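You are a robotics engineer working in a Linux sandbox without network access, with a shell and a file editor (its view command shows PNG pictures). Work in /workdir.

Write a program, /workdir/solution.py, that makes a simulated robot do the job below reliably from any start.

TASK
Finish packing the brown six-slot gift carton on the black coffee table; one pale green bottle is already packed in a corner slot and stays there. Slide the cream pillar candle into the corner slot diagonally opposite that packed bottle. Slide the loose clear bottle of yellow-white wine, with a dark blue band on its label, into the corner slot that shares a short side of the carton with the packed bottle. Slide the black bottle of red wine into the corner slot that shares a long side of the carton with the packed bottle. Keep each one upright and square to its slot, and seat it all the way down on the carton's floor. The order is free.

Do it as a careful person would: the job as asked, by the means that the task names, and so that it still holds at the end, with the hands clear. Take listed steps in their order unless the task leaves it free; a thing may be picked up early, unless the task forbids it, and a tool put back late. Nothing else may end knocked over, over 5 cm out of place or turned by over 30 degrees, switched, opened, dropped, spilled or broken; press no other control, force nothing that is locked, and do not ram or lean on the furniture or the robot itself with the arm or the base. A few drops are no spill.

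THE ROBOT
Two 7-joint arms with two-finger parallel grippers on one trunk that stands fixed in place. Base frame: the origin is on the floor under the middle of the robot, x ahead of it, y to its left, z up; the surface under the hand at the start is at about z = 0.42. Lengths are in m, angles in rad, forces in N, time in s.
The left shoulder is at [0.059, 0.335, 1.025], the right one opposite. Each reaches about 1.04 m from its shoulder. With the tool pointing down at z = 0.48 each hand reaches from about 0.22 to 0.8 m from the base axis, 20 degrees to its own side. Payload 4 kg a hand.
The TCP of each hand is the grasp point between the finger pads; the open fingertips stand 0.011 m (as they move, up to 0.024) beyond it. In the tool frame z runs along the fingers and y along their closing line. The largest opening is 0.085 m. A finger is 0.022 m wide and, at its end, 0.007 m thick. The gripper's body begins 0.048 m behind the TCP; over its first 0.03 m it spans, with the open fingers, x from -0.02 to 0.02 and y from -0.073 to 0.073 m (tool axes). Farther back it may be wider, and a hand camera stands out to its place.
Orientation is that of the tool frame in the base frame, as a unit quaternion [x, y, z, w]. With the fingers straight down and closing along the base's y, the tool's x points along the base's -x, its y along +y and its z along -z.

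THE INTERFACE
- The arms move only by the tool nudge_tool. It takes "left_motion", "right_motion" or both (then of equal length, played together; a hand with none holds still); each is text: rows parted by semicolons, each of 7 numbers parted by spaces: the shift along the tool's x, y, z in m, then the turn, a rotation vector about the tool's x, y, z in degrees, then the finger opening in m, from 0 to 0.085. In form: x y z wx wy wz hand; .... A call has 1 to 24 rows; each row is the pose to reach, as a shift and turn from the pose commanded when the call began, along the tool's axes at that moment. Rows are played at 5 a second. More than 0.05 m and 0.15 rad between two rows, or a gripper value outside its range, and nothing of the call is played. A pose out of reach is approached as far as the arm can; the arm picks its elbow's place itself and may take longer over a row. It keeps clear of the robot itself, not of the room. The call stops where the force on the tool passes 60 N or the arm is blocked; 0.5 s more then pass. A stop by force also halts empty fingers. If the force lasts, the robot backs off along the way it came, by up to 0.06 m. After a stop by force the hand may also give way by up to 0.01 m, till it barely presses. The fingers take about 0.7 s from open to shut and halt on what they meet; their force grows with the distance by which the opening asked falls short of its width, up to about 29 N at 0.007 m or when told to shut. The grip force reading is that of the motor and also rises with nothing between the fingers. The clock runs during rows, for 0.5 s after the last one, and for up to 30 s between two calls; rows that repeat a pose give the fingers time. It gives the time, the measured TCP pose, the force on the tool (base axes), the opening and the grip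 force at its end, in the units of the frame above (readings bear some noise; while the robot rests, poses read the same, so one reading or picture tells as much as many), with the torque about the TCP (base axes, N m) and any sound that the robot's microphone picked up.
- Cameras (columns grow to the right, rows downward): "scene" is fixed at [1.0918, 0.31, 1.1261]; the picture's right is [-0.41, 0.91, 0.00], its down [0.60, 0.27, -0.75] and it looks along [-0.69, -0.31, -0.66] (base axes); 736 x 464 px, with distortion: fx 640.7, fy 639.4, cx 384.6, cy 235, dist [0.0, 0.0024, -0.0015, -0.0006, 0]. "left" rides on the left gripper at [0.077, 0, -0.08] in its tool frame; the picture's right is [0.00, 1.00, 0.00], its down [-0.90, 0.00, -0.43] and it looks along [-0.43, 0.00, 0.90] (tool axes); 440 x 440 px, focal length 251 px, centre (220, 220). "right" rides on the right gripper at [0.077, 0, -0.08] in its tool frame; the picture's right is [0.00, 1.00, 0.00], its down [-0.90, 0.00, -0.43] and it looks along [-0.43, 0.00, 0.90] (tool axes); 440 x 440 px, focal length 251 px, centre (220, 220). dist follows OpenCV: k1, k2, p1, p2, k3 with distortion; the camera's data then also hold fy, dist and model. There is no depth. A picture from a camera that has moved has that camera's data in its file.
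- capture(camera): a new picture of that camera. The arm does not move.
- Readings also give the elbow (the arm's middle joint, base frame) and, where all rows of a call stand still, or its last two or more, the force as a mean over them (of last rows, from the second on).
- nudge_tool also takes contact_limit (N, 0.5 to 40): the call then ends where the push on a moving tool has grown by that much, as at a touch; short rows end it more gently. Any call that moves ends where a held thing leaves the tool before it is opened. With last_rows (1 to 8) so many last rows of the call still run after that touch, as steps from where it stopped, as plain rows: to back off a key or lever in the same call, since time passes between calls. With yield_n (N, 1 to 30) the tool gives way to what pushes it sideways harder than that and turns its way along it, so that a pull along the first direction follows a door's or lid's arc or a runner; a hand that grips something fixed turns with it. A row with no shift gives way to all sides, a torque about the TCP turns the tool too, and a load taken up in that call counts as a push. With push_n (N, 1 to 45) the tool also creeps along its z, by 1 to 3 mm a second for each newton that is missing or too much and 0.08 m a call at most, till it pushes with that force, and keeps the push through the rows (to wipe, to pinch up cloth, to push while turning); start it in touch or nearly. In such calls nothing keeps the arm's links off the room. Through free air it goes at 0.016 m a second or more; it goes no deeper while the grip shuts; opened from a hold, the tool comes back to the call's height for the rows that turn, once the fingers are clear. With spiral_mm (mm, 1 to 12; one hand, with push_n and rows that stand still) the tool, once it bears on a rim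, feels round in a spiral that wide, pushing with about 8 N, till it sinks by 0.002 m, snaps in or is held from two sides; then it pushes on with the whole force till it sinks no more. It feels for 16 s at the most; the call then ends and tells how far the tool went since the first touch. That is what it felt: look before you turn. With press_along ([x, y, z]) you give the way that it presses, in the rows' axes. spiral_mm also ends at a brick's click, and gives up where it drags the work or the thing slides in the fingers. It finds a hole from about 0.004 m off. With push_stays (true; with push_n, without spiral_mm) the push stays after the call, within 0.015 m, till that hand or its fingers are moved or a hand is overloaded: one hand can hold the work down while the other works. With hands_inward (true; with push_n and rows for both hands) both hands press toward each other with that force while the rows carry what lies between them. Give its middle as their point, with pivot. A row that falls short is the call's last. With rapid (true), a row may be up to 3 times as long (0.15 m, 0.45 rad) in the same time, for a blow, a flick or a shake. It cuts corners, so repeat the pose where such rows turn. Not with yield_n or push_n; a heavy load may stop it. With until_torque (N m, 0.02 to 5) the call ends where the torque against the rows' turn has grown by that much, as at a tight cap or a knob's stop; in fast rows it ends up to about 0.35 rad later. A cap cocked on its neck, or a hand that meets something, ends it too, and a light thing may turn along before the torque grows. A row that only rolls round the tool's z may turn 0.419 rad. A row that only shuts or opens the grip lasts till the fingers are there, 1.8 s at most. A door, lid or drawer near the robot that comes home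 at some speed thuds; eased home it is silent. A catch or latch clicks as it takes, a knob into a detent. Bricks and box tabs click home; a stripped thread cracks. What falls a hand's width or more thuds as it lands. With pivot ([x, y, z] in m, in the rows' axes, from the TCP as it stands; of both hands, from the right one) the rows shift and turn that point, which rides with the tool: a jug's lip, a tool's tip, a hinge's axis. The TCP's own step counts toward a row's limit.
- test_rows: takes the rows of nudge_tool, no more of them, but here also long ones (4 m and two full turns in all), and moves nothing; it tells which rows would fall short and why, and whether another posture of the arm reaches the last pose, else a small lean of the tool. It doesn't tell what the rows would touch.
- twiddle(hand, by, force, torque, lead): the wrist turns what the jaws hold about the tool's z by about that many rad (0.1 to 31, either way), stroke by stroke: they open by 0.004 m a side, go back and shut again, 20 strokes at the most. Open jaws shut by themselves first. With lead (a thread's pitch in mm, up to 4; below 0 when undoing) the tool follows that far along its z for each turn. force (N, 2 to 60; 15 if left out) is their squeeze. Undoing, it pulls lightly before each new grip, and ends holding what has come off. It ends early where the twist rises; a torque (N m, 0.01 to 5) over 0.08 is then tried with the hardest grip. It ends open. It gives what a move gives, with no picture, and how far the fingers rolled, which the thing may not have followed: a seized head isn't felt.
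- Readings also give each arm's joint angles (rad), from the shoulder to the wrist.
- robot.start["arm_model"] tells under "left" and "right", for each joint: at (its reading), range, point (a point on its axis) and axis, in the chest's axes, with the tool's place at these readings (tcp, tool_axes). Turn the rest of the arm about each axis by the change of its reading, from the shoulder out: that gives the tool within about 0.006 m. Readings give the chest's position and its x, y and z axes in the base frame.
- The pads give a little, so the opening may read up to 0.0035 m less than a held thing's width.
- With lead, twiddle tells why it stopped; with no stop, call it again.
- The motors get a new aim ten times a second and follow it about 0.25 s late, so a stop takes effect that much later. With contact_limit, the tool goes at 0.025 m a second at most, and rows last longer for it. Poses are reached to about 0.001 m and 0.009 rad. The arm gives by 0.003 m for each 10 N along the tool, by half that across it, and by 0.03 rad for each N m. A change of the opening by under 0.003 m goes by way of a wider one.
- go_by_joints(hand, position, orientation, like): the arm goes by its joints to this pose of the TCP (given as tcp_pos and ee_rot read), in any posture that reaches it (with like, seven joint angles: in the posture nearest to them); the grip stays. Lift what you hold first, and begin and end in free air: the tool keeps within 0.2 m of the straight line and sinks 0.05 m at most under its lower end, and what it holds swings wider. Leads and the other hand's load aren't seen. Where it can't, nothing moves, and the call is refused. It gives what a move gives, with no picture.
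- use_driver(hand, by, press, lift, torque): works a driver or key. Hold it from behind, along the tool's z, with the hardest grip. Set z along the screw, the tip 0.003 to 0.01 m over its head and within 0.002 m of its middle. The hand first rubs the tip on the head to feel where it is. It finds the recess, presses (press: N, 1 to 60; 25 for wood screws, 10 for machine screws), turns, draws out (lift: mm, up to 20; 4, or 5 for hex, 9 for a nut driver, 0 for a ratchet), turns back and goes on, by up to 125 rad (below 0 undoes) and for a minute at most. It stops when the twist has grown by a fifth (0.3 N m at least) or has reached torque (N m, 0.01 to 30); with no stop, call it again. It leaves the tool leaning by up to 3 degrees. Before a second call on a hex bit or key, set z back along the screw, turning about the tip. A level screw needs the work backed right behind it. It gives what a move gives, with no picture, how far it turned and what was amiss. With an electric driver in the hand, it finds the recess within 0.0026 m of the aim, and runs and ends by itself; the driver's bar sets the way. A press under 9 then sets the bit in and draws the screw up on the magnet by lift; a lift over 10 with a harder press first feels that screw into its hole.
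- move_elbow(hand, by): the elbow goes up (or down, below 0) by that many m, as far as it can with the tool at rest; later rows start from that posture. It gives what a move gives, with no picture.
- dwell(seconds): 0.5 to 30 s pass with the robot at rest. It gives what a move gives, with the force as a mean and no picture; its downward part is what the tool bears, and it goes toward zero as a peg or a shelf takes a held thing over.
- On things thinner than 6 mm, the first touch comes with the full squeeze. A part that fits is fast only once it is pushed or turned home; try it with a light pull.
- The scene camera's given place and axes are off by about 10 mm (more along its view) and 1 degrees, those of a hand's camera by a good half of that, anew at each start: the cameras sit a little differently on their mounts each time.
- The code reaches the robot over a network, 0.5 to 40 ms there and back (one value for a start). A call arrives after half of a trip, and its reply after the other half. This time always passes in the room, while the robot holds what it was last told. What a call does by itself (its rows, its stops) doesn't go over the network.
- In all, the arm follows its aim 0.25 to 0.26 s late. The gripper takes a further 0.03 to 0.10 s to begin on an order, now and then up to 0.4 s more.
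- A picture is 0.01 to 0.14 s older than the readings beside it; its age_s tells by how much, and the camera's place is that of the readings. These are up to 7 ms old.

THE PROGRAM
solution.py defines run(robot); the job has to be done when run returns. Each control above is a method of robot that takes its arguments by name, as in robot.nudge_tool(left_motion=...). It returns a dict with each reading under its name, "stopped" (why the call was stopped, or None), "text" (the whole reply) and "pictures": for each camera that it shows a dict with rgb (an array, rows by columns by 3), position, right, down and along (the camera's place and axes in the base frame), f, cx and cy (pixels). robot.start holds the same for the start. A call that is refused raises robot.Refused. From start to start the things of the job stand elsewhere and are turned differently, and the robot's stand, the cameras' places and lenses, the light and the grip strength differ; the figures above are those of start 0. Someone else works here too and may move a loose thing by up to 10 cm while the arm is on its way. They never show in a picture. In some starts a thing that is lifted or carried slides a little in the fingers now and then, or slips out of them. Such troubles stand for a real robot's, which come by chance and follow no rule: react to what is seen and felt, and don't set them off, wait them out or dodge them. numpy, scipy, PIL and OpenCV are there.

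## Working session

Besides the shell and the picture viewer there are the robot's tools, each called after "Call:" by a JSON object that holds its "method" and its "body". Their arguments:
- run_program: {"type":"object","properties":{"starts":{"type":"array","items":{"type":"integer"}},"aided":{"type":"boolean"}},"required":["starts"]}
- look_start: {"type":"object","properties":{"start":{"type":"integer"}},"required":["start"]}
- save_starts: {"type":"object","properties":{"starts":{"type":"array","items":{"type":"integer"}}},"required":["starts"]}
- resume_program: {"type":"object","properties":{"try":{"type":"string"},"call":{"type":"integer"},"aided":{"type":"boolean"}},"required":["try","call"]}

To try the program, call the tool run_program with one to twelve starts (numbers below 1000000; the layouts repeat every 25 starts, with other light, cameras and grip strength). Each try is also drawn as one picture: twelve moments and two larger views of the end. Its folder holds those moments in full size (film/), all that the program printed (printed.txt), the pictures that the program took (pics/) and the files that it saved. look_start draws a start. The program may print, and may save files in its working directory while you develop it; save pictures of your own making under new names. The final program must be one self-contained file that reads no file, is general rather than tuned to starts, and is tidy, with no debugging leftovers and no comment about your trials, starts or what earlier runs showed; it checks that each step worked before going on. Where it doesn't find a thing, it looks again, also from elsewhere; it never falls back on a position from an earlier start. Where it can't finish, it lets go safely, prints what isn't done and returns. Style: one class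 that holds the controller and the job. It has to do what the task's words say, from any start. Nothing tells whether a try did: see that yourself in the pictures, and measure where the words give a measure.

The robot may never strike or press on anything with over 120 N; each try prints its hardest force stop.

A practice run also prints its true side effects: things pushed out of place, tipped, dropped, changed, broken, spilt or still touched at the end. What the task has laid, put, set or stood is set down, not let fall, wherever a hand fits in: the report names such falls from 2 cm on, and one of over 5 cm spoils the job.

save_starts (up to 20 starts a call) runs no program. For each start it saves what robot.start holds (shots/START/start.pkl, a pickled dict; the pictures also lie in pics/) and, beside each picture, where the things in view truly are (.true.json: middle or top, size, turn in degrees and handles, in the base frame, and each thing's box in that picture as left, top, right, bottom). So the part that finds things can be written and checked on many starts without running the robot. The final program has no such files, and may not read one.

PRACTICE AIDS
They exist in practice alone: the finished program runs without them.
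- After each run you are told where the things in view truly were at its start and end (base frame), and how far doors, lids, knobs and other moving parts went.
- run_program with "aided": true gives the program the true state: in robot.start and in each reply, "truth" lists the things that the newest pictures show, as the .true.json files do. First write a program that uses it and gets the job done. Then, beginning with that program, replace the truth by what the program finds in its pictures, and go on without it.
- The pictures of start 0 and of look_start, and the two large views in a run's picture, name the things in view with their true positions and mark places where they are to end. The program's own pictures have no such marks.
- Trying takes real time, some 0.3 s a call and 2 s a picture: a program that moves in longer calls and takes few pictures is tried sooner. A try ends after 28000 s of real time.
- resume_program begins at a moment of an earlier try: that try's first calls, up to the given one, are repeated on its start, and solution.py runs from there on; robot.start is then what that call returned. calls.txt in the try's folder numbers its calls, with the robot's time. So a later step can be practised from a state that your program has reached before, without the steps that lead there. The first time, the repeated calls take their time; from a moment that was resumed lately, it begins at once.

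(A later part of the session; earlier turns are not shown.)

View /tmp/h0.png

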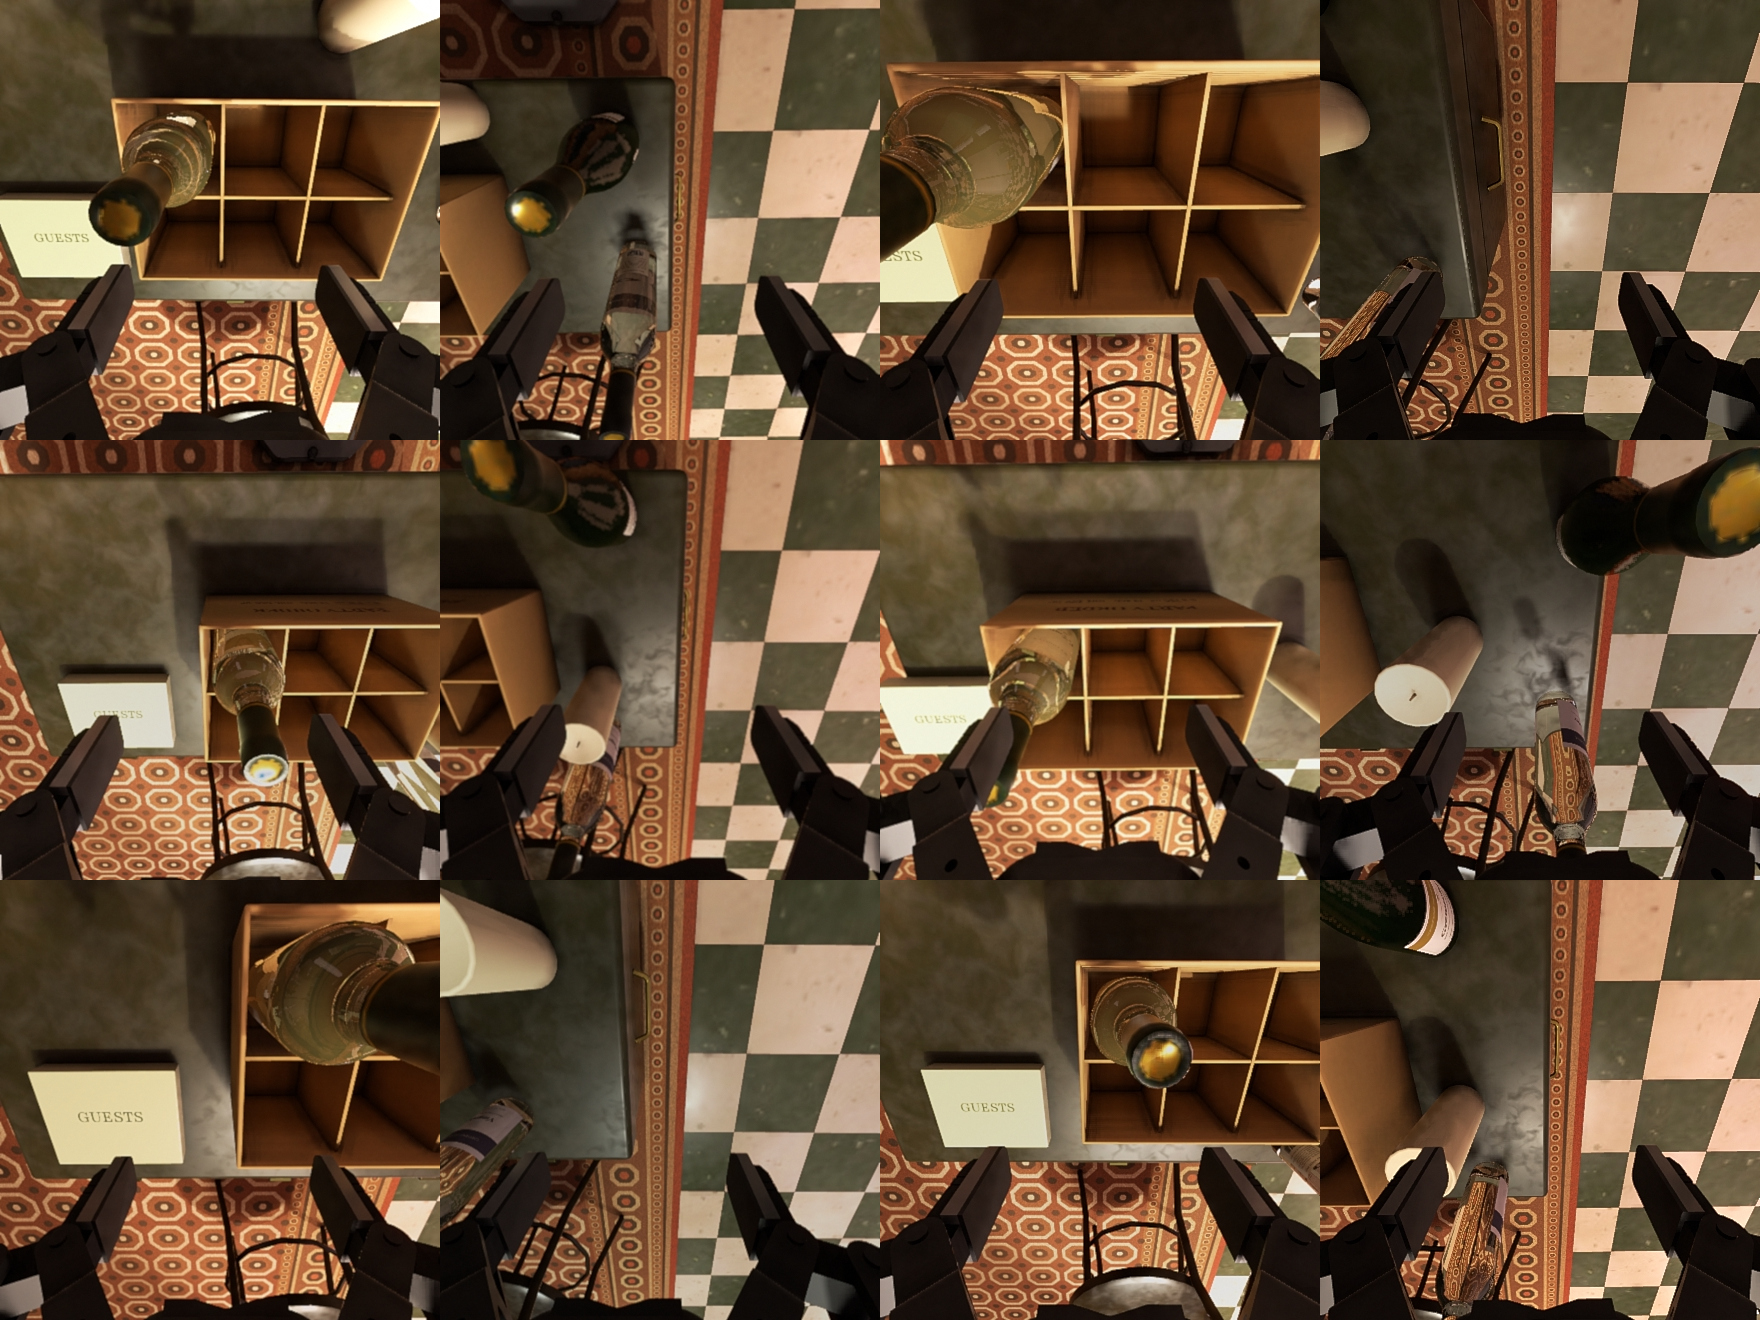

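Call:
{"method": "look_start", "body": {"start": 1}}

```text
time_s: 0.0
left_tcp_pos: [0.484, 0.2469, 0.7616]
left_ee_rot: [0.0, 1.0, 0.0, 0.0]
left_force: [-0.3, -1.0, -0.3]
left_wrist_torque: [-0.01, -0.01, 0.02]
left_finger_gap: 0.085
left_grip_force: 0.1
left_joint angles: [-0.152, 0.791, -0.515, 1.892, 0.637, 0.628, 2.375]
left_elbow: [0.3517, 0.3785, 1.3232]
right_tcp_pos: [0.5935, -0.2082, 0.741]
right_ee_rot: [0.0, 1.0, 0.0, 0.0]
right_force: [-0.3, 0.6, 0.5]
right_wrist_torque: [-0.01, 0.0, 0.02]
right_finger_gap: 0.0849
right_grip_force: 0.1
right_joint angles: [-0.103, 1.018, -0.602, 1.463, 0.679, 0.874, 2.423]
right_elbow: [0.4128, -0.3737, 1.2457]
chest position: [0.0001, -0.0, 1.0247]
chest axes: [[1.0, 0.0004, 0.0], [-0.0004, 1.0, 0.0], [0.0, 0.0, 1.0]]
pictures: runs/002_start1/pics/000_scene.png, runs/002_start1/pics/000_right.png, runs/002_start1/pics/000_left.png
```

View /workdir/runs/002_start1/pics/000_scene.png

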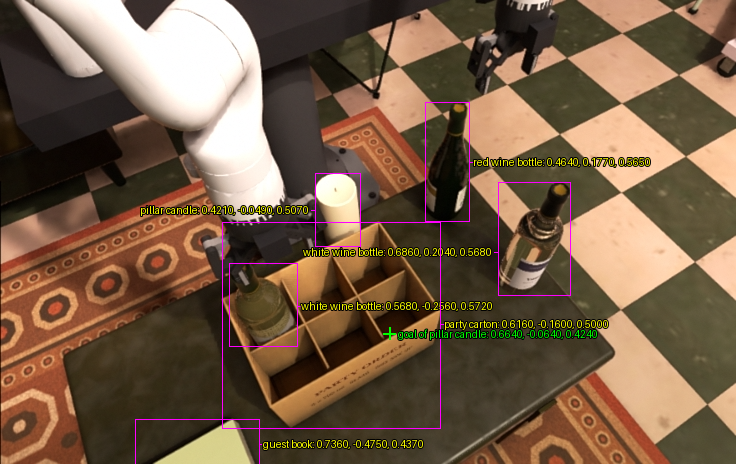

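```bash
mkdir -p /workdir/dev && cd /workdir && cat > dev/base0.py <<'E'
import pickle
import numpy as np
from scipy.spatial.transform import Rotation as Rot

def tool_axes(heading, tilt):
    c, s, ct, st = np.cos(heading), np.sin(heading), np.cos(tilt), np.sin(tilt)
    x = np.array([ct*c, ct*s, st]); z = np.array([st*c, st*s, -ct])
    return np.column_stack([x, np.cross(z, x), z])

class Base:
    def __init__(self, robot):
        self.robot = robot; self.last = robot.start
        self.opening = {'left': 0.085, 'right': 0.085}
        self.log = []
    def pose(self, hand):
        return np.array(self.last[hand+'_tcp_pos']), Rot.from_quat(self.last[hand+'_ee_rot']).as_matrix()
    def rows(self, hand, poses):
        p0, R0 = self.pose(hand)
        out = []
        for p, R in poses:
            d = R0.T @ (p-p0); w = Rot.from_matrix(R0.T @ R).as_rotvec(degrees=True)
            out.append(' '.join('%.5f' % v for v in [*d, *w, self.opening[hand]]))
        return '; '.join(out)
    def line(self, hand, p, R, step=0.04, turn=0.12, n=None):
        p0, R0 = self.pose(hand)
        p = np.array(p, float)
        w = Rot.from_matrix(R0.T @ R).as_rotvec()
        if n is None:
            n = int(np.ceil(1.57*max(np.linalg.norm(p-p0)/step, np.linalg.norm(w)/turn, 1)))
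        n = min(n, 24)
        s = (1-np.cos(np.pi*np.arange(1, n+1)/n))/2
        return [(p0+k*(p-p0), R0 @ Rot.from_rotvec(k*w).as_matrix()) for k in s]
    def move(self, hand, p, R=None, step=0.04, turn=0.12, **kw):
        if R is None: R = self.pose(hand)[1]
        self.last = self.robot.nudge_tool(**{hand+'_motion': self.rows(hand, self.line(hand, p, R, step, turn))}, **kw)
        q, Q = self.pose(hand)
        r = self.last
        print('t%.1f %s at %s err %s rot %s F %s T %s gap %.4f gf %.1f q %s stop %s pics %s' % (r['time_s'], hand, q, np.round((q-p)*1000, 1), np.round(Rot.from_matrix(Q @ R.T).as_rotvec(degrees=True), 2), r[hand+'_force'], r[hand+'_wrist_torque'], r[hand+'_finger_gap'], r[hand+'_grip_force'], r[hand+'_joint angles'], r['stopped'], list(r.get('pictures') or [])))
        return r
    def grip(self, hand, opening, n=1):
        self.opening[hand] = opening
        r = self.last = self.robot.nudge_tool(**{hand+'_motion': '; '.join(['0 0 0 0 0 0 %.4f' % opening]*n)})
        print('t%.1f grip' % r['time_s'], r[hand+'_tcp_pos'], r[hand+'_finger_gap'], r[hand+'_grip_force'], r[hand+'_force'], r[hand+'_wrist_torque'], r['stopped'])
    def shot(self, cam, tag):
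        r = self.robot.capture(camera=cam)
        self.log.append(dict(tag=tag, cam=cam, reply=r, last={k: v for k, v in self.last.items() if k != 'pictures'}))
        return r
    def save(self):
        pickle.dump(self.log, open('log.pkl', 'wb'))
E
cat > dev/exp1.py <<'E'

def run(robot):
    b = Base(robot)
    try:
        T = {}
        for t in robot.start['truth']:
            print(t)
            if 'centre' in t:
                n = t['name']
                if n.startswith('white') and t['foot_top_z'][0] > 0.422: n = 'packed'
                T[n] = np.array(t['centre'])
        for h in ('left', 'right'):
            p, R = b.pose(h)
            r = b.move(h, [p[0], p[1], 0.95])
        print(r['text']); print(r.keys())
        for h in ('left', 'right'):
            r = b.shot(h, 'up')
        print(r['text']); print(r.keys())
        b.shot('scene', 'up')
        for h, sg in (('left', 1), ('right', -1)):
            p, R = b.pose(h)
            b.move(h, p, tool_axes(np.pi + 0.3, 0))
        c = T['party carton']
        print(robot.test_rows(left_motion='0 0 0 0 0 90 0.085; 0 0 0 0 0 170 0.085')['text'])
        print(robot.test_rows(left_motion='0 0 0 0 0 -90 0.085; 0 0 0 0 0 -170 0.085'))
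        print(robot.test_rows(right_motion='0 0 0 0 0 90 0.085; 0 0 0 0 0 170 0.085')['text'])
        print(robot.dwell(seconds=1)['text'])
    finally:
        b.save()
E
cat dev/base0.py dev/exp1.py > solution.py
```

```text
(no output)
```

Call:
{"method": "run_program", "body": {"starts": [0], "aided": true}}

```text
start 0: the program ran to its end; ended at 10 s after 11 calls; force stops 0; side effects: none; picture: runs/003_start0/film.png
truly, at the start (base frame, m): pillar candle middle [0.453, 0.287, 0.507], turned 28.0 degrees; white wine bottle middle [0.717, 0.246, 0.568], turned -154.0 degrees; red wine bottle middle [0.318, 0.066, 0.565], turned -54.0 degrees; white wine bottle middle [0.579, -0.156, 0.572], turned 90.0 degrees; party carton middle [0.627, -0.06, 0.5], turned 90.0 degrees; guest book middle [0.747, -0.375, 0.437], turned 90.0 degrees
truly, at the end (base frame, m): pillar candle middle [0.453, 0.287, 0.507], turned 28.0 degrees; white wine bottle middle [0.717, 0.246, 0.568], turned -154.0 degrees; red wine bottle middle [0.318, 0.066, 0.565], turned -54.0 degrees; white wine bottle middle [0.579, -0.156, 0.572], turned 90.0 degrees
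rot', 'right_force', 'right_wrist_torque', 'right_finger_gap', 'right_grip_force', 'right_joint angles', 'right_elbow', "right joints allow a turn about the tool's z of", 'chest position', 'chest axes', 'truth', 'pictures'])
taken
dict_keys(['stopped', 'text', 'taken', 'truth', 'pictures'])
t6.6 left at [0.4781 0.2595 0.9502] err [ 1.5 -0.1  1.3] rot [ 0.    0.   -0.05] F [-0.3, -0.1, 0.9] T [0.0, -0.01, -0.01] gap 0.0849 gf 0.0 q [-0.332, 0.469, -0.717, 1.709, 0.34, 1.094, 2.351] stop None pics []
t7.9 right at [ 0.5162 -0.1697  0.9499] err [-0.1 -0.3 -0.1] rot [0.   0.   0.17] F [-1.1, 0.5, 0.0] T [0.02, 0.0, -0.01] gap 0.0849 gf 0.0 q [-0.051, 0.579, -0.628, 1.504, 0.356, 1.173, 2.806] stop None pics []
left hand would fall short: row 2 (row 2: joint 6, 7 at its end (1 is at the shoulder); short by 0.001 m and 1.396 rad; another posture of the arm reaches the last pose)
{'stopped': None, 'text': 'every row is in reach', 'every row is in reach': '', 'truth': [{'name': 'pillar candle', 'centre': [0.453, 0.287, 0.507], 'size': [0.076, 0.076, 0.175], 'yaw': 28.0, 'tilt': 0, 'foot_top_z': [0.42, 0.595]}, {'name': 'white wine bottle', 'centre': [0.717, 0.246, 0.568], 'size': [0.075, 0.075, 0.296], 'yaw': -154.0, 'tilt': 0, 'foot_top_z': [0.42, 0.716]}, {'name': 'red wine bottle', 'centre': [0.318, 0.066, 0.565], 'size': [0.08, 0.08, 0.291], 'yaw': -54.0, 'tilt': 0, 'foot_top_z': [0.42, 0.711]}, {'name': 'party carton sixth slot', 'top': [0.579, 0.036, 0.424], 'size': [0.091, 0.091], 'yaw': 90.0}, {'name': 'white wine bottle', 'centre': [0.579, -0.156, 0.572], 'size': [0.075, 0.075, 0.296], 'yaw': 90.0, 'tilt': 0, 'foot_top_z': [0.424, 0.72]}], 'pictures': {}}
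every row is in reach
time_s: 9.6
left_tcp_pos: [0.4781, 0.2595, 0.9501]
left_ee_rot: [-0.148, 0.989, 0.0, 0.0]
left_force: [0.4, 0.4, 0.1]
left_mean force: [0.09, -0.1, -0.11]
left_wrist_torque: [-0.01, 0.0, 0.03]
left_finger_gap: 0.0849
left_grip_force: 0.1
left_joint angles: [-0.333, 0.469, -0.719, 1.709, 0.34, 1.094, 2.353]
left_elbow: [0.2354, 0.3954, 1.4043]
right_tcp_pos: [0.5162, -0.1695, 0.9499]
right_ee_rot: [-0.15, 0.989, 0.0, 0.0]
right_force: [0.1, -0.7, -0.5]
right_mean force: [0.11, -0.03, -0.1]
right_wrist_torque: [0.03, 0.0, 0.0]
right_finger_gap: 0.0849
right_grip_force: 0.0
right_joint angles: [-0.051, 0.579, -0.628, 1.504, 0.356, 1.173, 2.805]
right_elbow: [0.2866, -0.3474, 1.3791]
chest position: [-0.0001, -0.0, 1.0247]
chest axes: [[1.0, 0.0, 0.0], [0.0, 1.0, 0.0], [0.0, 0.0, 1.0]]
```

```bash
cd /workdir; ls -R runs/003_start0 | head -50; cat runs/003_start0/printed.txt | head -45; cat runs/003_start0/calls.txt | cut -c1-200
```

```text
runs/003_start0:
calls.txt
film
film.png
log.pkl
pics
printed.txt
solution.py

runs/003_start0/film:
00_0s.png
01_0s.png
02_5s.png
03_5s.png
04_5s.png
05_5s.png
06_5s.png
07_5s.png
08_5s.png
09_5s.png
10_10s.png
11_10s.png

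runs/003_start0/pics:
000_left.json
000_left.png
000_right.json
000_right.png
000_scene.json
000_scene.png
004_left.json
004_left.png
005_right.json
005_right.png
006_scene.json
006_scene.png
{'name': 'pillar candle', 'centre': [0.453, 0.287, 0.507], 'size': [0.076, 0.076, 0.175], 'yaw': 28.0, 'tilt': 0, 'foot_top_z': [0.42, 0.595]}
{'name': 'white wine bottle', 'centre': [0.717, 0.246, 0.568], 'size': [0.075, 0.075, 0.296], 'yaw': -154.0, 'tilt': 0, 'foot_top_z': [0.42, 0.716]}
{'name': 'red wine bottle', 'centre': [0.318, 0.066, 0.565], 'size': [0.08, 0.08, 0.291], 'yaw': -54.0, 'tilt': 0, 'foot_top_z': [0.42, 0.711]}
{'name': 'white wine bottle', 'centre': [0.579, -0.156, 0.572], 'size': [0.075, 0.075, 0.296], 'yaw': 90.0, 'tilt': 0, 'foot_top_z': [0.424, 0.72]}
{'name': 'party carton', 'centre': [0.627, -0.06, 0.5], 'size': [0.294, 0.198, 0.16], 'yaw': 90.0, 'tilt': 0, 'foot_top_z': [0.42, 0.58]}
{'name': 'guest book', 'centre': [0.747, -0.375, 0.437], 'size': [0.19, 0.15, 0.035], 'yaw': 90.0, 'tilt': 0, 'foot_top_z': [0.42, 0.455]}
t2.6 left at [0.4765 0.2596 0.9492] err [-1.2  0.4 -0.8] rot [-0.11 -0.11 -0.  ] F [-0.2, 0.1, -0.7] T [0.03, -0.02, -0.02] gap 0.0849 gf 0.1 q [-0.38, 0.489, -0.796, 1.714, 0.386, 1.101, 2.606] stop None pics []
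t5.1 right at [ 0.5163 -0.1694  0.9504] err [0.3 0.5 0.4] rot [ 0.   -0.11 -0.  ] F [0.0, -0.6, -0.2] T [-0.03, 0.03, -0.01] gap 0.0849 gf 0.0 q [-0.005, 0.56, -0.548, 1.506, 0.307, 1.161, 2.545] stop None pics []
time_s: 5.1
left_tcp_pos: [0.4766, 0.2596, 0.9489]
left_ee_rot: [-0.001, 1.0, 0.0, 0.0]
left_force: [0.0, 0.3, -0.1]
left_wrist_torque: [-0.01, 0.0, -0.02]
left_finger_gap: 0.0849
left_grip_force: 0.0
left_joint angles: [-0.38, 0.49, -0.796, 1.714, 0.386, 1.101, 2.606]
left_elbow: [0.2342, 0.4098, 1.3975]
right_tcp_pos: [0.5163, -0.1694, 0.9504]
right_ee_rot: [-0.001, 1.0, 0.0, 0.001]
right_force: [0.0, -0.6, -0.2]
right_wrist_torque: [-0.03, 0.03, -0.01]
right_finger_gap: 0.0849
right_grip_force: 0.0
right_joint angles: [-0.005, 0.56, -0.548, 1.506, 0.307, 1.161, 2.545]
right_elbow: [0.2784, -0.3346, 1.382]
right joints allow a turn about the tool's z of: [6.283, -1.222]
chest position: [-0.0001, -0.0, 1.0247]
chest axes: [[1.0, 0.0, 0.0], [0.0, 1.0, 0.0], [0.0, 0.0, 1.0]]
dict_keys(['stopped', 'text', 'time_s', 'left_tcp_pos', 'left_ee_rot', 'left_force', 'left_wrist_torque', 'left_finger_gap', 'left_grip_force', 'left_joint angles', 'left_elbow', 'right_tcp_pos', 'right_ee_rot', 'right_force', 'right_wrist_torque', 'right_finger_gap', 'right_grip_force', 'right_joint angles', 'right_elbow', "right joints allow a turn about the tool's z of", 'chest position', 'chest axes', 'truth', 'pictures'])
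taken
dict_keys(['stopped', 'text', 'taken', 'truth', 'pictures'])
t6.6 left at [0.4781 0.2595 0.9502] err [ 1.5 -0.1  1.3] rot [ 0.    0.   -0.05] F [-0.3, -0.1, 0.9] T [0.0, -0.01, -0.01] gap 0.0849 gf 0.0 q [-0.332, 0.469, -0.717, 1.709, 0.34, 1.094, 2.351] stop None pics []
t7.9 right at [ 0.5162 -0.1697  0.9499] err [-0.1 -0.3 -0.1] rot [0.   0.   0.17] F [-1.1, 0.5, 0.0] T [0.02, 0.0, -0.01] gap 0.0849 gf 0.0 q [-0.051, 0.579, -0.628, 1.504, 0.356, 1.173, 2.806] stop None pics []
left hand would fall short: row 2 (row 2: joint 6, 7 at its end (1 is at the shoulder); short by 0.001 m and 1.396 rad; another posture of the arm reaches the last pose)
{'stopped': None, 'text': 'every row is in reach', 'every row is in reach': '', 'truth': [{'name': 'pillar candle', 'centre': [0.453, 0.287, 0.507], 'size': [0.076, 0.076, 0.175], 'yaw': 28.0, 'tilt': 0, 'foot_top_z': [0.42, 0.595]}, {'name': 'white wine bottle', 'centre': [0.717, 0.246, 0.568], 'size': [0.075, 0.075, 0.296], 'yaw': -154.0, 'tilt': 0, 'foot_top_z': [0.42, 0.716]}, {'name': 'red wine bottle', 'centre': [0.318, 0.066, 0.565], 'size': [0.08, 0.08, 0.291], 'yaw': -54.0, 'tilt': 0, 'foot_top_z': [0.42, 0.711]}, {'name': 'party carton sixth slot', 'top': [0.579, 0.036, 0.424], 'size': [0.091, 0.091], 'yaw': 90.0}, {'name': 'white wine bottle', 'centre': [0.579, -0.156, 0.572], 'size': [0.075, 0.075, 0.296], 'yaw': 90.0, 'tilt': 0, 'foot_top_z': [0.424, 0.72]}], 'pictures': {}}
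every row is in reach
time_s: 9.6
left_tcp_pos: [0.4781, 0.2595, 0.9501]
left_ee_rot: [-0.148, 0.989, 0.0, 0.0]
left_force: [0.4, 0.4, 0.1]
left_mean force: [0.09, -0.1, -0.11]
left_wrist_torque: [-0.01, 0.0, 0.03]
left_finger_gap: 0.0849
left_grip_force: 0.1
left_joint angles: [-0.333, 0.469, -0.719, 1.709, 0.34, 1.094, 2.353]
1 2.6 s nudge_tool
2 5.1 s nudge_tool
3 5.2 s capture
4 5.2 s capture
5 5.2 s capture
6 6.6 s nudge_tool
7 7.9 s nudge_tool
8 8.0 s test_rows
9 8.0 s test_rows
10 8.1 s test_rows
11 9.6 s dwell
```

View /workdir/runs/003_start0/film.png

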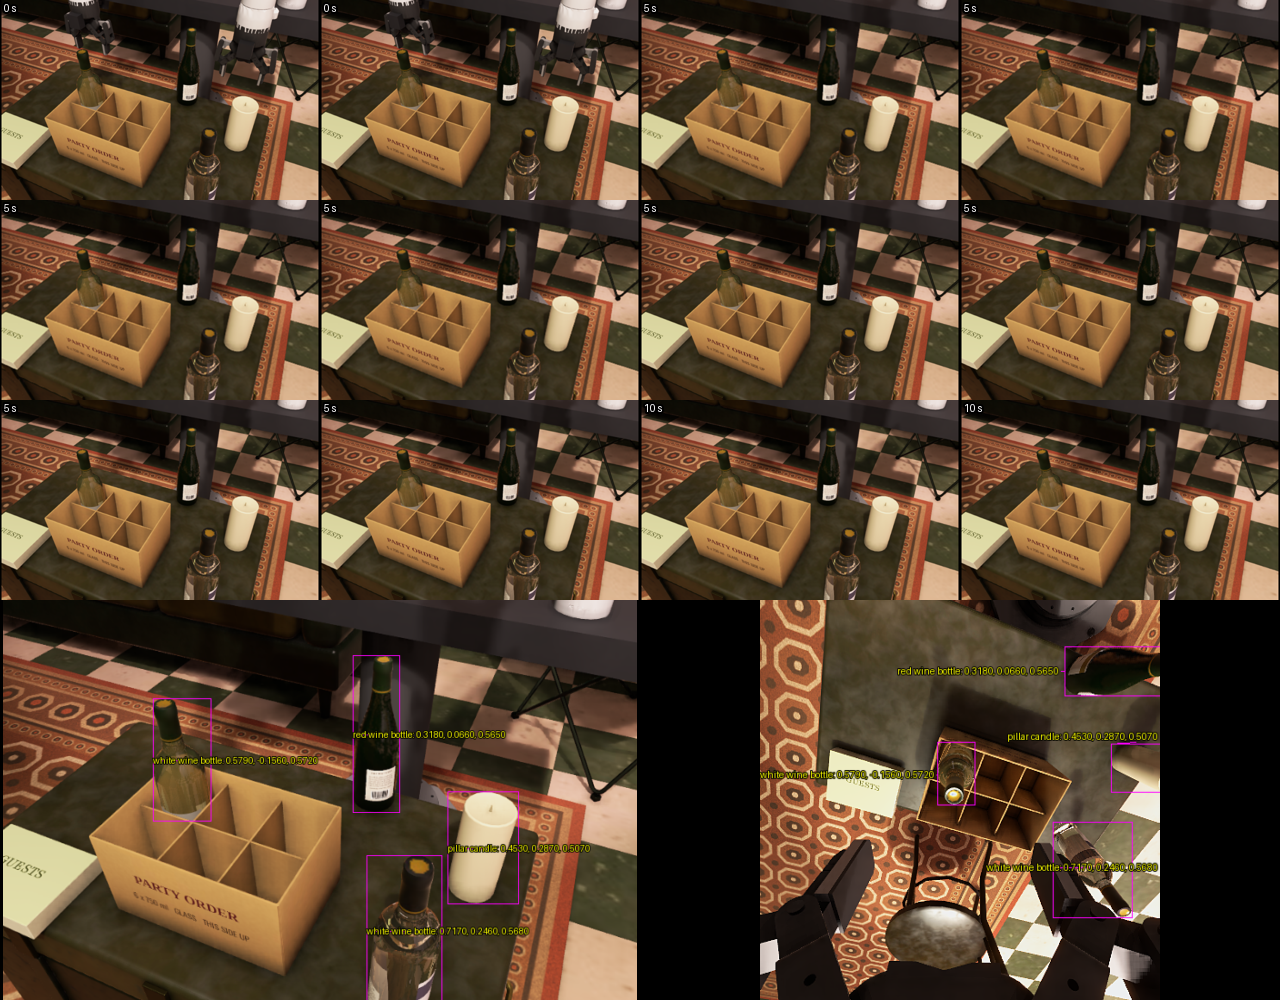

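```bash
cd /workdir && cat > dev/exp2.py <<'E'
import pickle
import numpy as np
from scipy.spatial.transform import Rotation as Rot

TABLE = 0.42
OPEN = 0.085
SHAPE = {
    'candle': np.array([[0, .038], [.175, .038]]),
    'white': np.array([[0, .0375], [.19, .0375], [.21, .03], [.23, .016], [.296, .015]]),
    'red': np.array([[0, .04], [.13, .04], [.18, .03], [.23, .016], [.291, .015]]),
}
SHAPE['packed'] = SHAPE['white']
DEPTH = {'candle': 0.016, 'white': 0.024, 'red': 0.024}
SIDE = {'left': 1, 'right': -1}

def wrap(a): return (a+np.pi) % (2*np.pi)-np.pi

def tool_axes(heading, tilt):
    c, s, ct, st = np.cos(heading), np.sin(heading), np.cos(tilt), np.sin(tilt)
    x = np.array([ct*c, ct*s, st]); z = np.array([st*c, st*s, -ct])
    return np.column_stack([x, np.cross(z, x), z])

def hand_balls():
    b = []
    for s in (-1, 1):
        b += [(0, s*.047, z, .011) for z in (0.002, -.01, -.022)]
        b += [(0, s*.053, -.036, .016), (0, s*.055, -.055, .02), (0, s*.055, -.075, .02), (0, s*.04, -.1, .026)]
    b += [(0, 0, -.095, .04), (0, 0, -.125, .042), (.07, 0, -.09, .03), (.055, .02, -.165, .025), (.055, -.02, -.165, .025)]
    b += [(0, 0, z, .048) for z in (-.16, -.2, -.24, -.28, -.32)]
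    return np.array(b)
BALLS = hand_balls()

class Packer:
    def __init__(self, robot):
        self.robot = robot; self.last = robot.start
        self.opening = {'left': OPEN, 'right': OPEN}
        self.log = []
        self.things = {}
        self.heading = {'left': np.pi, 'right': np.pi}
        self.truth(robot.start)
    def truth(self, r):
        for t in r.get('truth', []):
            if 'centre' not in t: continue
            n = t['name']; c = np.array(t['centre'][:2])
            if n == 'party carton':
                k = 'carton'
            elif n == 'pillar candle': k = 'candle'
            elif n == 'red wine bottle': k = 'red'
            elif n == 'white wine bottle':
                if 'packed' in self.things:
                    k = 'packed' if np.linalg.norm(self.things['packed']-c) < 0.03 else 'white'
                else:
                    k = 'packed' if t['foot_top_z'][0] > 0.422 else 'white'
            else: continue
            if k in self.things and np.linalg.norm(self.things[k]-c) > 0.003: print('   TRUTH', k, 'moved', self.things[k], c)
            self.things[k] = c
    def show(self, name):
        for t in self.last.get('truth', []):
            if name in t['name'] and 'centre' in t and np.linalg.norm(self.things['packed']-t['centre'][:2]) > 0.03: print('      true', t['name'], t['centre'], t['tilt'], t['foot_top_z'])
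    def pose(self, hand):
        return np.array(self.last[hand+'_tcp_pos']), Rot.from_quat(self.last[hand+'_ee_rot']).as_matrix()
    def state(self, hand):
        p, R = self.pose(hand)
        h = np.arctan2(R[0, 1], -R[1, 1])
        h = self.heading[hand]+wrap(h-self.heading[hand])
        return np.array([*p, h, np.arctan2(R[2, 0], -R[2, 2])])
    def rows(self, hand, states):
        p0, R0 = self.pose(hand)
        out = []
        for s in states:
            d = R0.T @ (s[:3]-p0); w = Rot.from_matrix(R0.T @ tool_axes(*s[3:])).as_rotvec(degrees=True)
            out.append(' '.join('%.5f' % v for v in [*d, *w, self.opening[hand]]))
        return '; '.join(out)
    def play(self, hand, states, **kw):
        r = self.last = self.robot.nudge_tool(**{hand+'_motion': self.rows(hand, states)}, **kw)
        self.heading[hand] = states[-1][3]
        q, Q = self.pose(hand)
        R = tool_axes(*states[-1][3:])
        print('t%.1f %s %s err %s rot %s F %s T %s gap %.4f gf %.1f q %s stop %s %s' % (r['time_s'], hand, q, np.round((q-states[-1][:3])*1000, 1), np.round(Rot.from_matrix(Q @ R.T).as_rotvec(degrees=True), 1), r[hand+'_force'], r[hand+'_wrist_torque'], r[hand+'_finger_gap'], r[hand+'_grip_force'], np.round(r[hand+'_joint angles'], 1), r['stopped'], [l for l in r['text'].split('\n') if not l.startswith(('left', 'right', 'chest', 'time'))]))
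        return r
    def move(self, hand, goal, step=0.045, turn=0.13, **kw):
        goal = np.array(goal, float)
        s0 = self.state(hand); d = goal-s0
        n = int(np.ceil(1.57*max(np.linalg.norm(d[:3])/step, np.linalg.norm(d[3:])/turn, 1)))
        parts = int(np.ceil(n/24))
        if parts > 1:
            self.move(hand, s0+d*0.98/parts, step, turn, **kw)
            return self.move(hand, goal, step, turn, **kw)
        k = (1-np.cos(np.pi*np.arange(1, n+1)/n))/2
        return self.play(hand, s0+k[:, None]*d, **kw)
    def grip(self, hand, opening, n=1):
        self.opening[hand] = opening
        r = self.last = self.robot.nudge_tool(**{hand+'_motion': '; '.join(['0 0 0 0 0 0 %.4f' % opening]*n)})
        print('t%.1f grip' % r['time_s'], r[hand+'_tcp_pos'], r[hand+'_finger_gap'], r[hand+'_grip_force'], r[hand+'_force'], r[hand+'_wrist_torque'], r['stopped'])
    def shot(self, cam, tag):
        r = self.robot.capture(camera=cam)
        self.log.append(dict(tag=tag, cam=cam, reply=r, last={k: v for k, v in self.last.items() if k != 'pictures'}))
        self.truth(r); self.last['truth'] = r['truth']
        return r
    def shoulder(self, hand): return np.array([0.06, 0.335*SIDE[hand], 1.025])
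    def azimuth(self, hand, xy):
        d = np.array(xy[:2])-self.shoulder(hand)[:2]
        return np.arctan2(d[1], d[0])
    def stretch(self, hand, s):
        return np.linalg.norm(np.array(s[:3])-0.31*tool_axes(*s[3:])[:, 2]-self.shoulder(hand))
    def clearance(self, s, skip, with_carton=True):
        P = BALLS[:, :3] @ tool_axes(*s[3:]).T+s[:3]
        best = 1.
        for k, xy in self.things.items():
            if k in (skip, 'carton'): continue
            sh = SHAPE[k]; zs = np.linspace(0, sh[-1, 0], 30); rs = np.interp(zs, sh[:, 0], sh[:, 1])
            dr = np.maximum(np.linalg.norm(P[:, :2]-xy, axis=1)[:, None]-rs, 0)
            d = np.hypot(dr, P[:, 2:3]-TABLE-0.004-zs).min(1)-BALLS[:, 3]
            best = min(best, d.min())
        if with_carton:
            q = np.maximum(np.abs(P-[*self.things['carton'], 0.5])-[.099, .147, .08], 0)
            best = min(best, (np.linalg.norm(q, axis=1)-BALLS[:, 3]).min())
        return best
    def slot(self, name):
        c = self.things['carton']; sg = np.sign(self.things['packed']-c)
        f = {'candle': (-1, -1), 'white': (-1, 1), 'red': (1, -1)}[name]
        return c+sg*f*[.048, .096]
    def plan(self, name):
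        z = TABLE+SHAPE[name][-1, 0]-DEPTH[name]
        out = []
        for hand in SIDE:
            for tilt in np.radians([0, 12, 24, 36, 48, 60]):
                ends = []
                for xy, place in ((self.things[name], False), (self.slot(name), True)):
                    az = self.azimuth(hand, xy); c = []
                    hs = np.radians(np.arange(-135, 136, 90)) if (place and name == 'candle') else az+np.radians(np.arange(-120, 121, 10))
                    for h in hs:
                        if abs(h-az) > 2.2: continue
                        st = max(self.stretch(hand, [*xy, zz, h, tilt]) for zz in (z, z+0.33))
                        cl = self.clearance(np.array([*xy, z, h, tilt]), name, not place)
                        if st < 0.715 and cl > 0.008:
                            c.append((0.2*(h-az)**2+max(0, 0.04-cl)*60+max(0, st-0.68)*20, h, cl, st))
                    if c: ends.append(min(c))
                if len(ends) == 2:
                    out.append((ends[0][0]+ends[1][0]+tilt, hand, tilt, ends[0], ends[1]))
        out.sort()
        print('PLAN', name, out[0][1], np.round(np.hstack([out[0][0], *out[0][2:]]), 3))
        return out[0][1], out[0][2], out[0][3][1], out[0][4][1], z
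    def view(self, target, dist, heading, tilt, pitch=25.4):
        R = tool_axes(heading, tilt); a = np.radians(pitch)
        p = np.array(target)-dist*R @ [-np.sin(a), 0, np.cos(a)]-R @ [.077, 0, -.08]
        return np.array([*p, heading, tilt])
    def park(self, hand):
        s = self.state(hand)
        if s[2] < 0.9: self.move(hand, [s[0], s[1], 0.9, s[3], s[4]])
        self.move(hand, [0.42, SIDE[hand]*0.55, 0.98, -SIDE[hand]*0.3, 0.2])
    def run(self):
        for h in SIDE:
            s = self.state(h); s[2] = 1.0
            self.move(h, s)
        for h in ('scene', 'left', 'right'): self.shot(h, 'up')
        for h in SIDE:
            self.move(h, [0.47, 0.2*SIDE[h], 1.02, 0, 0.44]); self.shot(h, 'survey')
        self.park('left')
        c = self.things['carton']
        for h in ('right', 'left'):
            az = self.azimuth(h, c)
            for dh, tilt in ((1.6, 0.), (0, 0.8), (-1.6, 0.)):
                v = self.view([*c, 0.58], 0.34, az+dh, tilt, 18)
                print('stretch', self.stretch(h, v))
                self.move(h, v); self.shot(h, 'calib')
            if h == 'right': self.park(h)
        active = 'left'
        for name in ('candle', 'white', 'red'):
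            for attempt in range(3):
                hand, tilt, h0, h1, z = self.plan(name)
                if hand != active: self.park(active); active = hand
                xy = self.things[name].copy()
                self.opening[hand] = OPEN
                self.move(hand, [*xy, 0.82, h0, tilt]); self.shot(hand, 'over '+name)
                if np.linalg.norm(xy-self.things[name]) > 0.01: continue
                self.move(hand, [*xy, z+0.06, h0, tilt]); self.shot(hand, 'near '+name)
                if np.linalg.norm(xy-self.things[name]) > 0.01:
                    self.move(hand, [*xy, 0.82, h0, tilt]); continue
                xy = self.things[name].copy()
                self.move(hand, [*xy, z, h0, tilt], contact_limit=5); self.shot(hand, 'at '+name)
                self.grip(hand, 0.0); self.show(name)
                self.shot(hand, 'gripped '+name)
                r = self.move(hand, [*xy, z+0.33, h0, tilt], step=0.035); self.show(name)
                if r['stopped'] or r[hand+'_finger_gap'] < 0.015:
                    self.shot('scene', 'lost'); self.shot(hand, 'lost'); self.show(name)
                    self.grip(hand, OPEN); self.move(hand, [*xy, 0.85, h0, tilt]); self.shot(hand, 'lost'); continue
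                self.shot(hand, 'lifted '+name)
                sl = self.slot(name)
                self.move(hand, [*sl, z+0.33, h1, tilt], step=0.035); self.show(name)
                self.move(hand, [*sl, z+0.195, h1, tilt], step=0.035)
                self.shot(hand, 'above '+name); self.shot('scene', 'above '+name); self.show(name)
                sl = self.slot(name)
                self.move(hand, [*sl, z+0.12, h1, tilt], step=0.01, contact_limit=4); self.show(name)
                self.move(hand, [*sl, z+0.02, h1, tilt], step=0.02, contact_limit=4); self.show(name)
                self.move(hand, [*sl, z-0.01, h1, tilt], step=0.002, contact_limit=5); self.show(name)
                print(self.robot.dwell(seconds=0.5)[hand+'_mean force'])
                self.grip(hand, OPEN if name != 'candle' else 0.083); self.show(name)
                self.move(hand, [*sl, z+0.06, h1, tilt], step=0.02)
                self.move(hand, [*sl, 0.84, h1, tilt]); self.shot(hand, 'done '+name); self.show(name)
                break
        self.park(active)
        self.shot('scene', 'end')

def run(robot):
    p = Packer(robot)
    try:
        p.run()
    finally:
        pickle.dump(p.log, open('log.pkl', 'wb'))
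E
cp dev/exp2.py solution.py
```

```text
(no output)
```

Call:
{"method": "run_program", "body": {"starts": [0], "aided": true}}

```text
start 0: the program crashed; ended at 928 s after 1076 calls; force stops 0; side effects: none; picture: runs/004_start0/film.png
truly, at the start (base frame, m): pillar candle middle [0.453, 0.287, 0.507], turned 28.0 degrees; white wine bottle middle [0.717, 0.246, 0.568], turned -154.0 degrees; red wine bottle middle [0.318, 0.066, 0.565], turned -54.0 degrees; white wine bottle middle [0.579, -0.156, 0.572], turned 90.0 degrees; party carton middle [0.627, -0.06, 0.5], turned 90.0 degrees; guest book middle [0.747, -0.375, 0.437], turned 90.0 degrees
truly, at the end (base frame, m): pillar candle middle [0.453, 0.287, 0.507], turned 28.0 degrees; white wine bottle middle [0.717, 0.246, 0.568], turned -154.0 degrees; red wine bottle middle [0.318, 0.066, 0.565], turned -54.0 degrees
~~~~~~~~~~~~~~~~~~~~~~~~~~~~~~~~~~~~~~~~~~~~~~~~~~~~~~~~~~~~~~~~~~~~~~~~~~~~~~~~~~~~~~~~~~~~~~~~~~~~~~~~~~~~~~~~~~~~~~~~~~~~~~~~~~~~~~~~~~~~~~~~~~~~~~~~~~~~~~~~~~~~~~~~~~~~~~~~~~~~~~~~~~~~~~~~~~~~~~~~~~~~~~~~~~~~~~~~~~~~~~~~~~~~~~~~~~~~~~~~~~~~~~~~~~~~~~~~~~~~~~~~~~~~~~~~~~~~~~~~~~~~~~~~~~~~~~~~~~~~~~
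    return array2string(a, max_line_width, precision, suppress_small, ' ', "")
    return _array2string(a, options, separator, prefix)
    return f(self, *args, **kwargs)
    format_function = _get_format_function(data, **options)
    return formatdict['float']()
           ~~~~~~~~~~~~~~~~~~~^^
    'float': lambda: FloatingFormat(
                     ~~~~~~~~~~~~~~^
        data, precision, floatmode, suppress, sign, legacy=legacy),
        ^^^^^^^^^^^^^^^^^^^^^^^^^^^^^^^^^^^^^^^^^^^^^^^^^^^^^^^^^^
    self.fillFormat(data)
    ~~~~~~~~~~~~~~~^^^^^^
    max_val = np.max(abs_non_zero)
    return _wrapreduction(a, np.maximum, 'max', axis, None, out,
                          keepdims=keepdims, initial=initial, where=where)
RecursionError: maximum recursion depth exceeded
```

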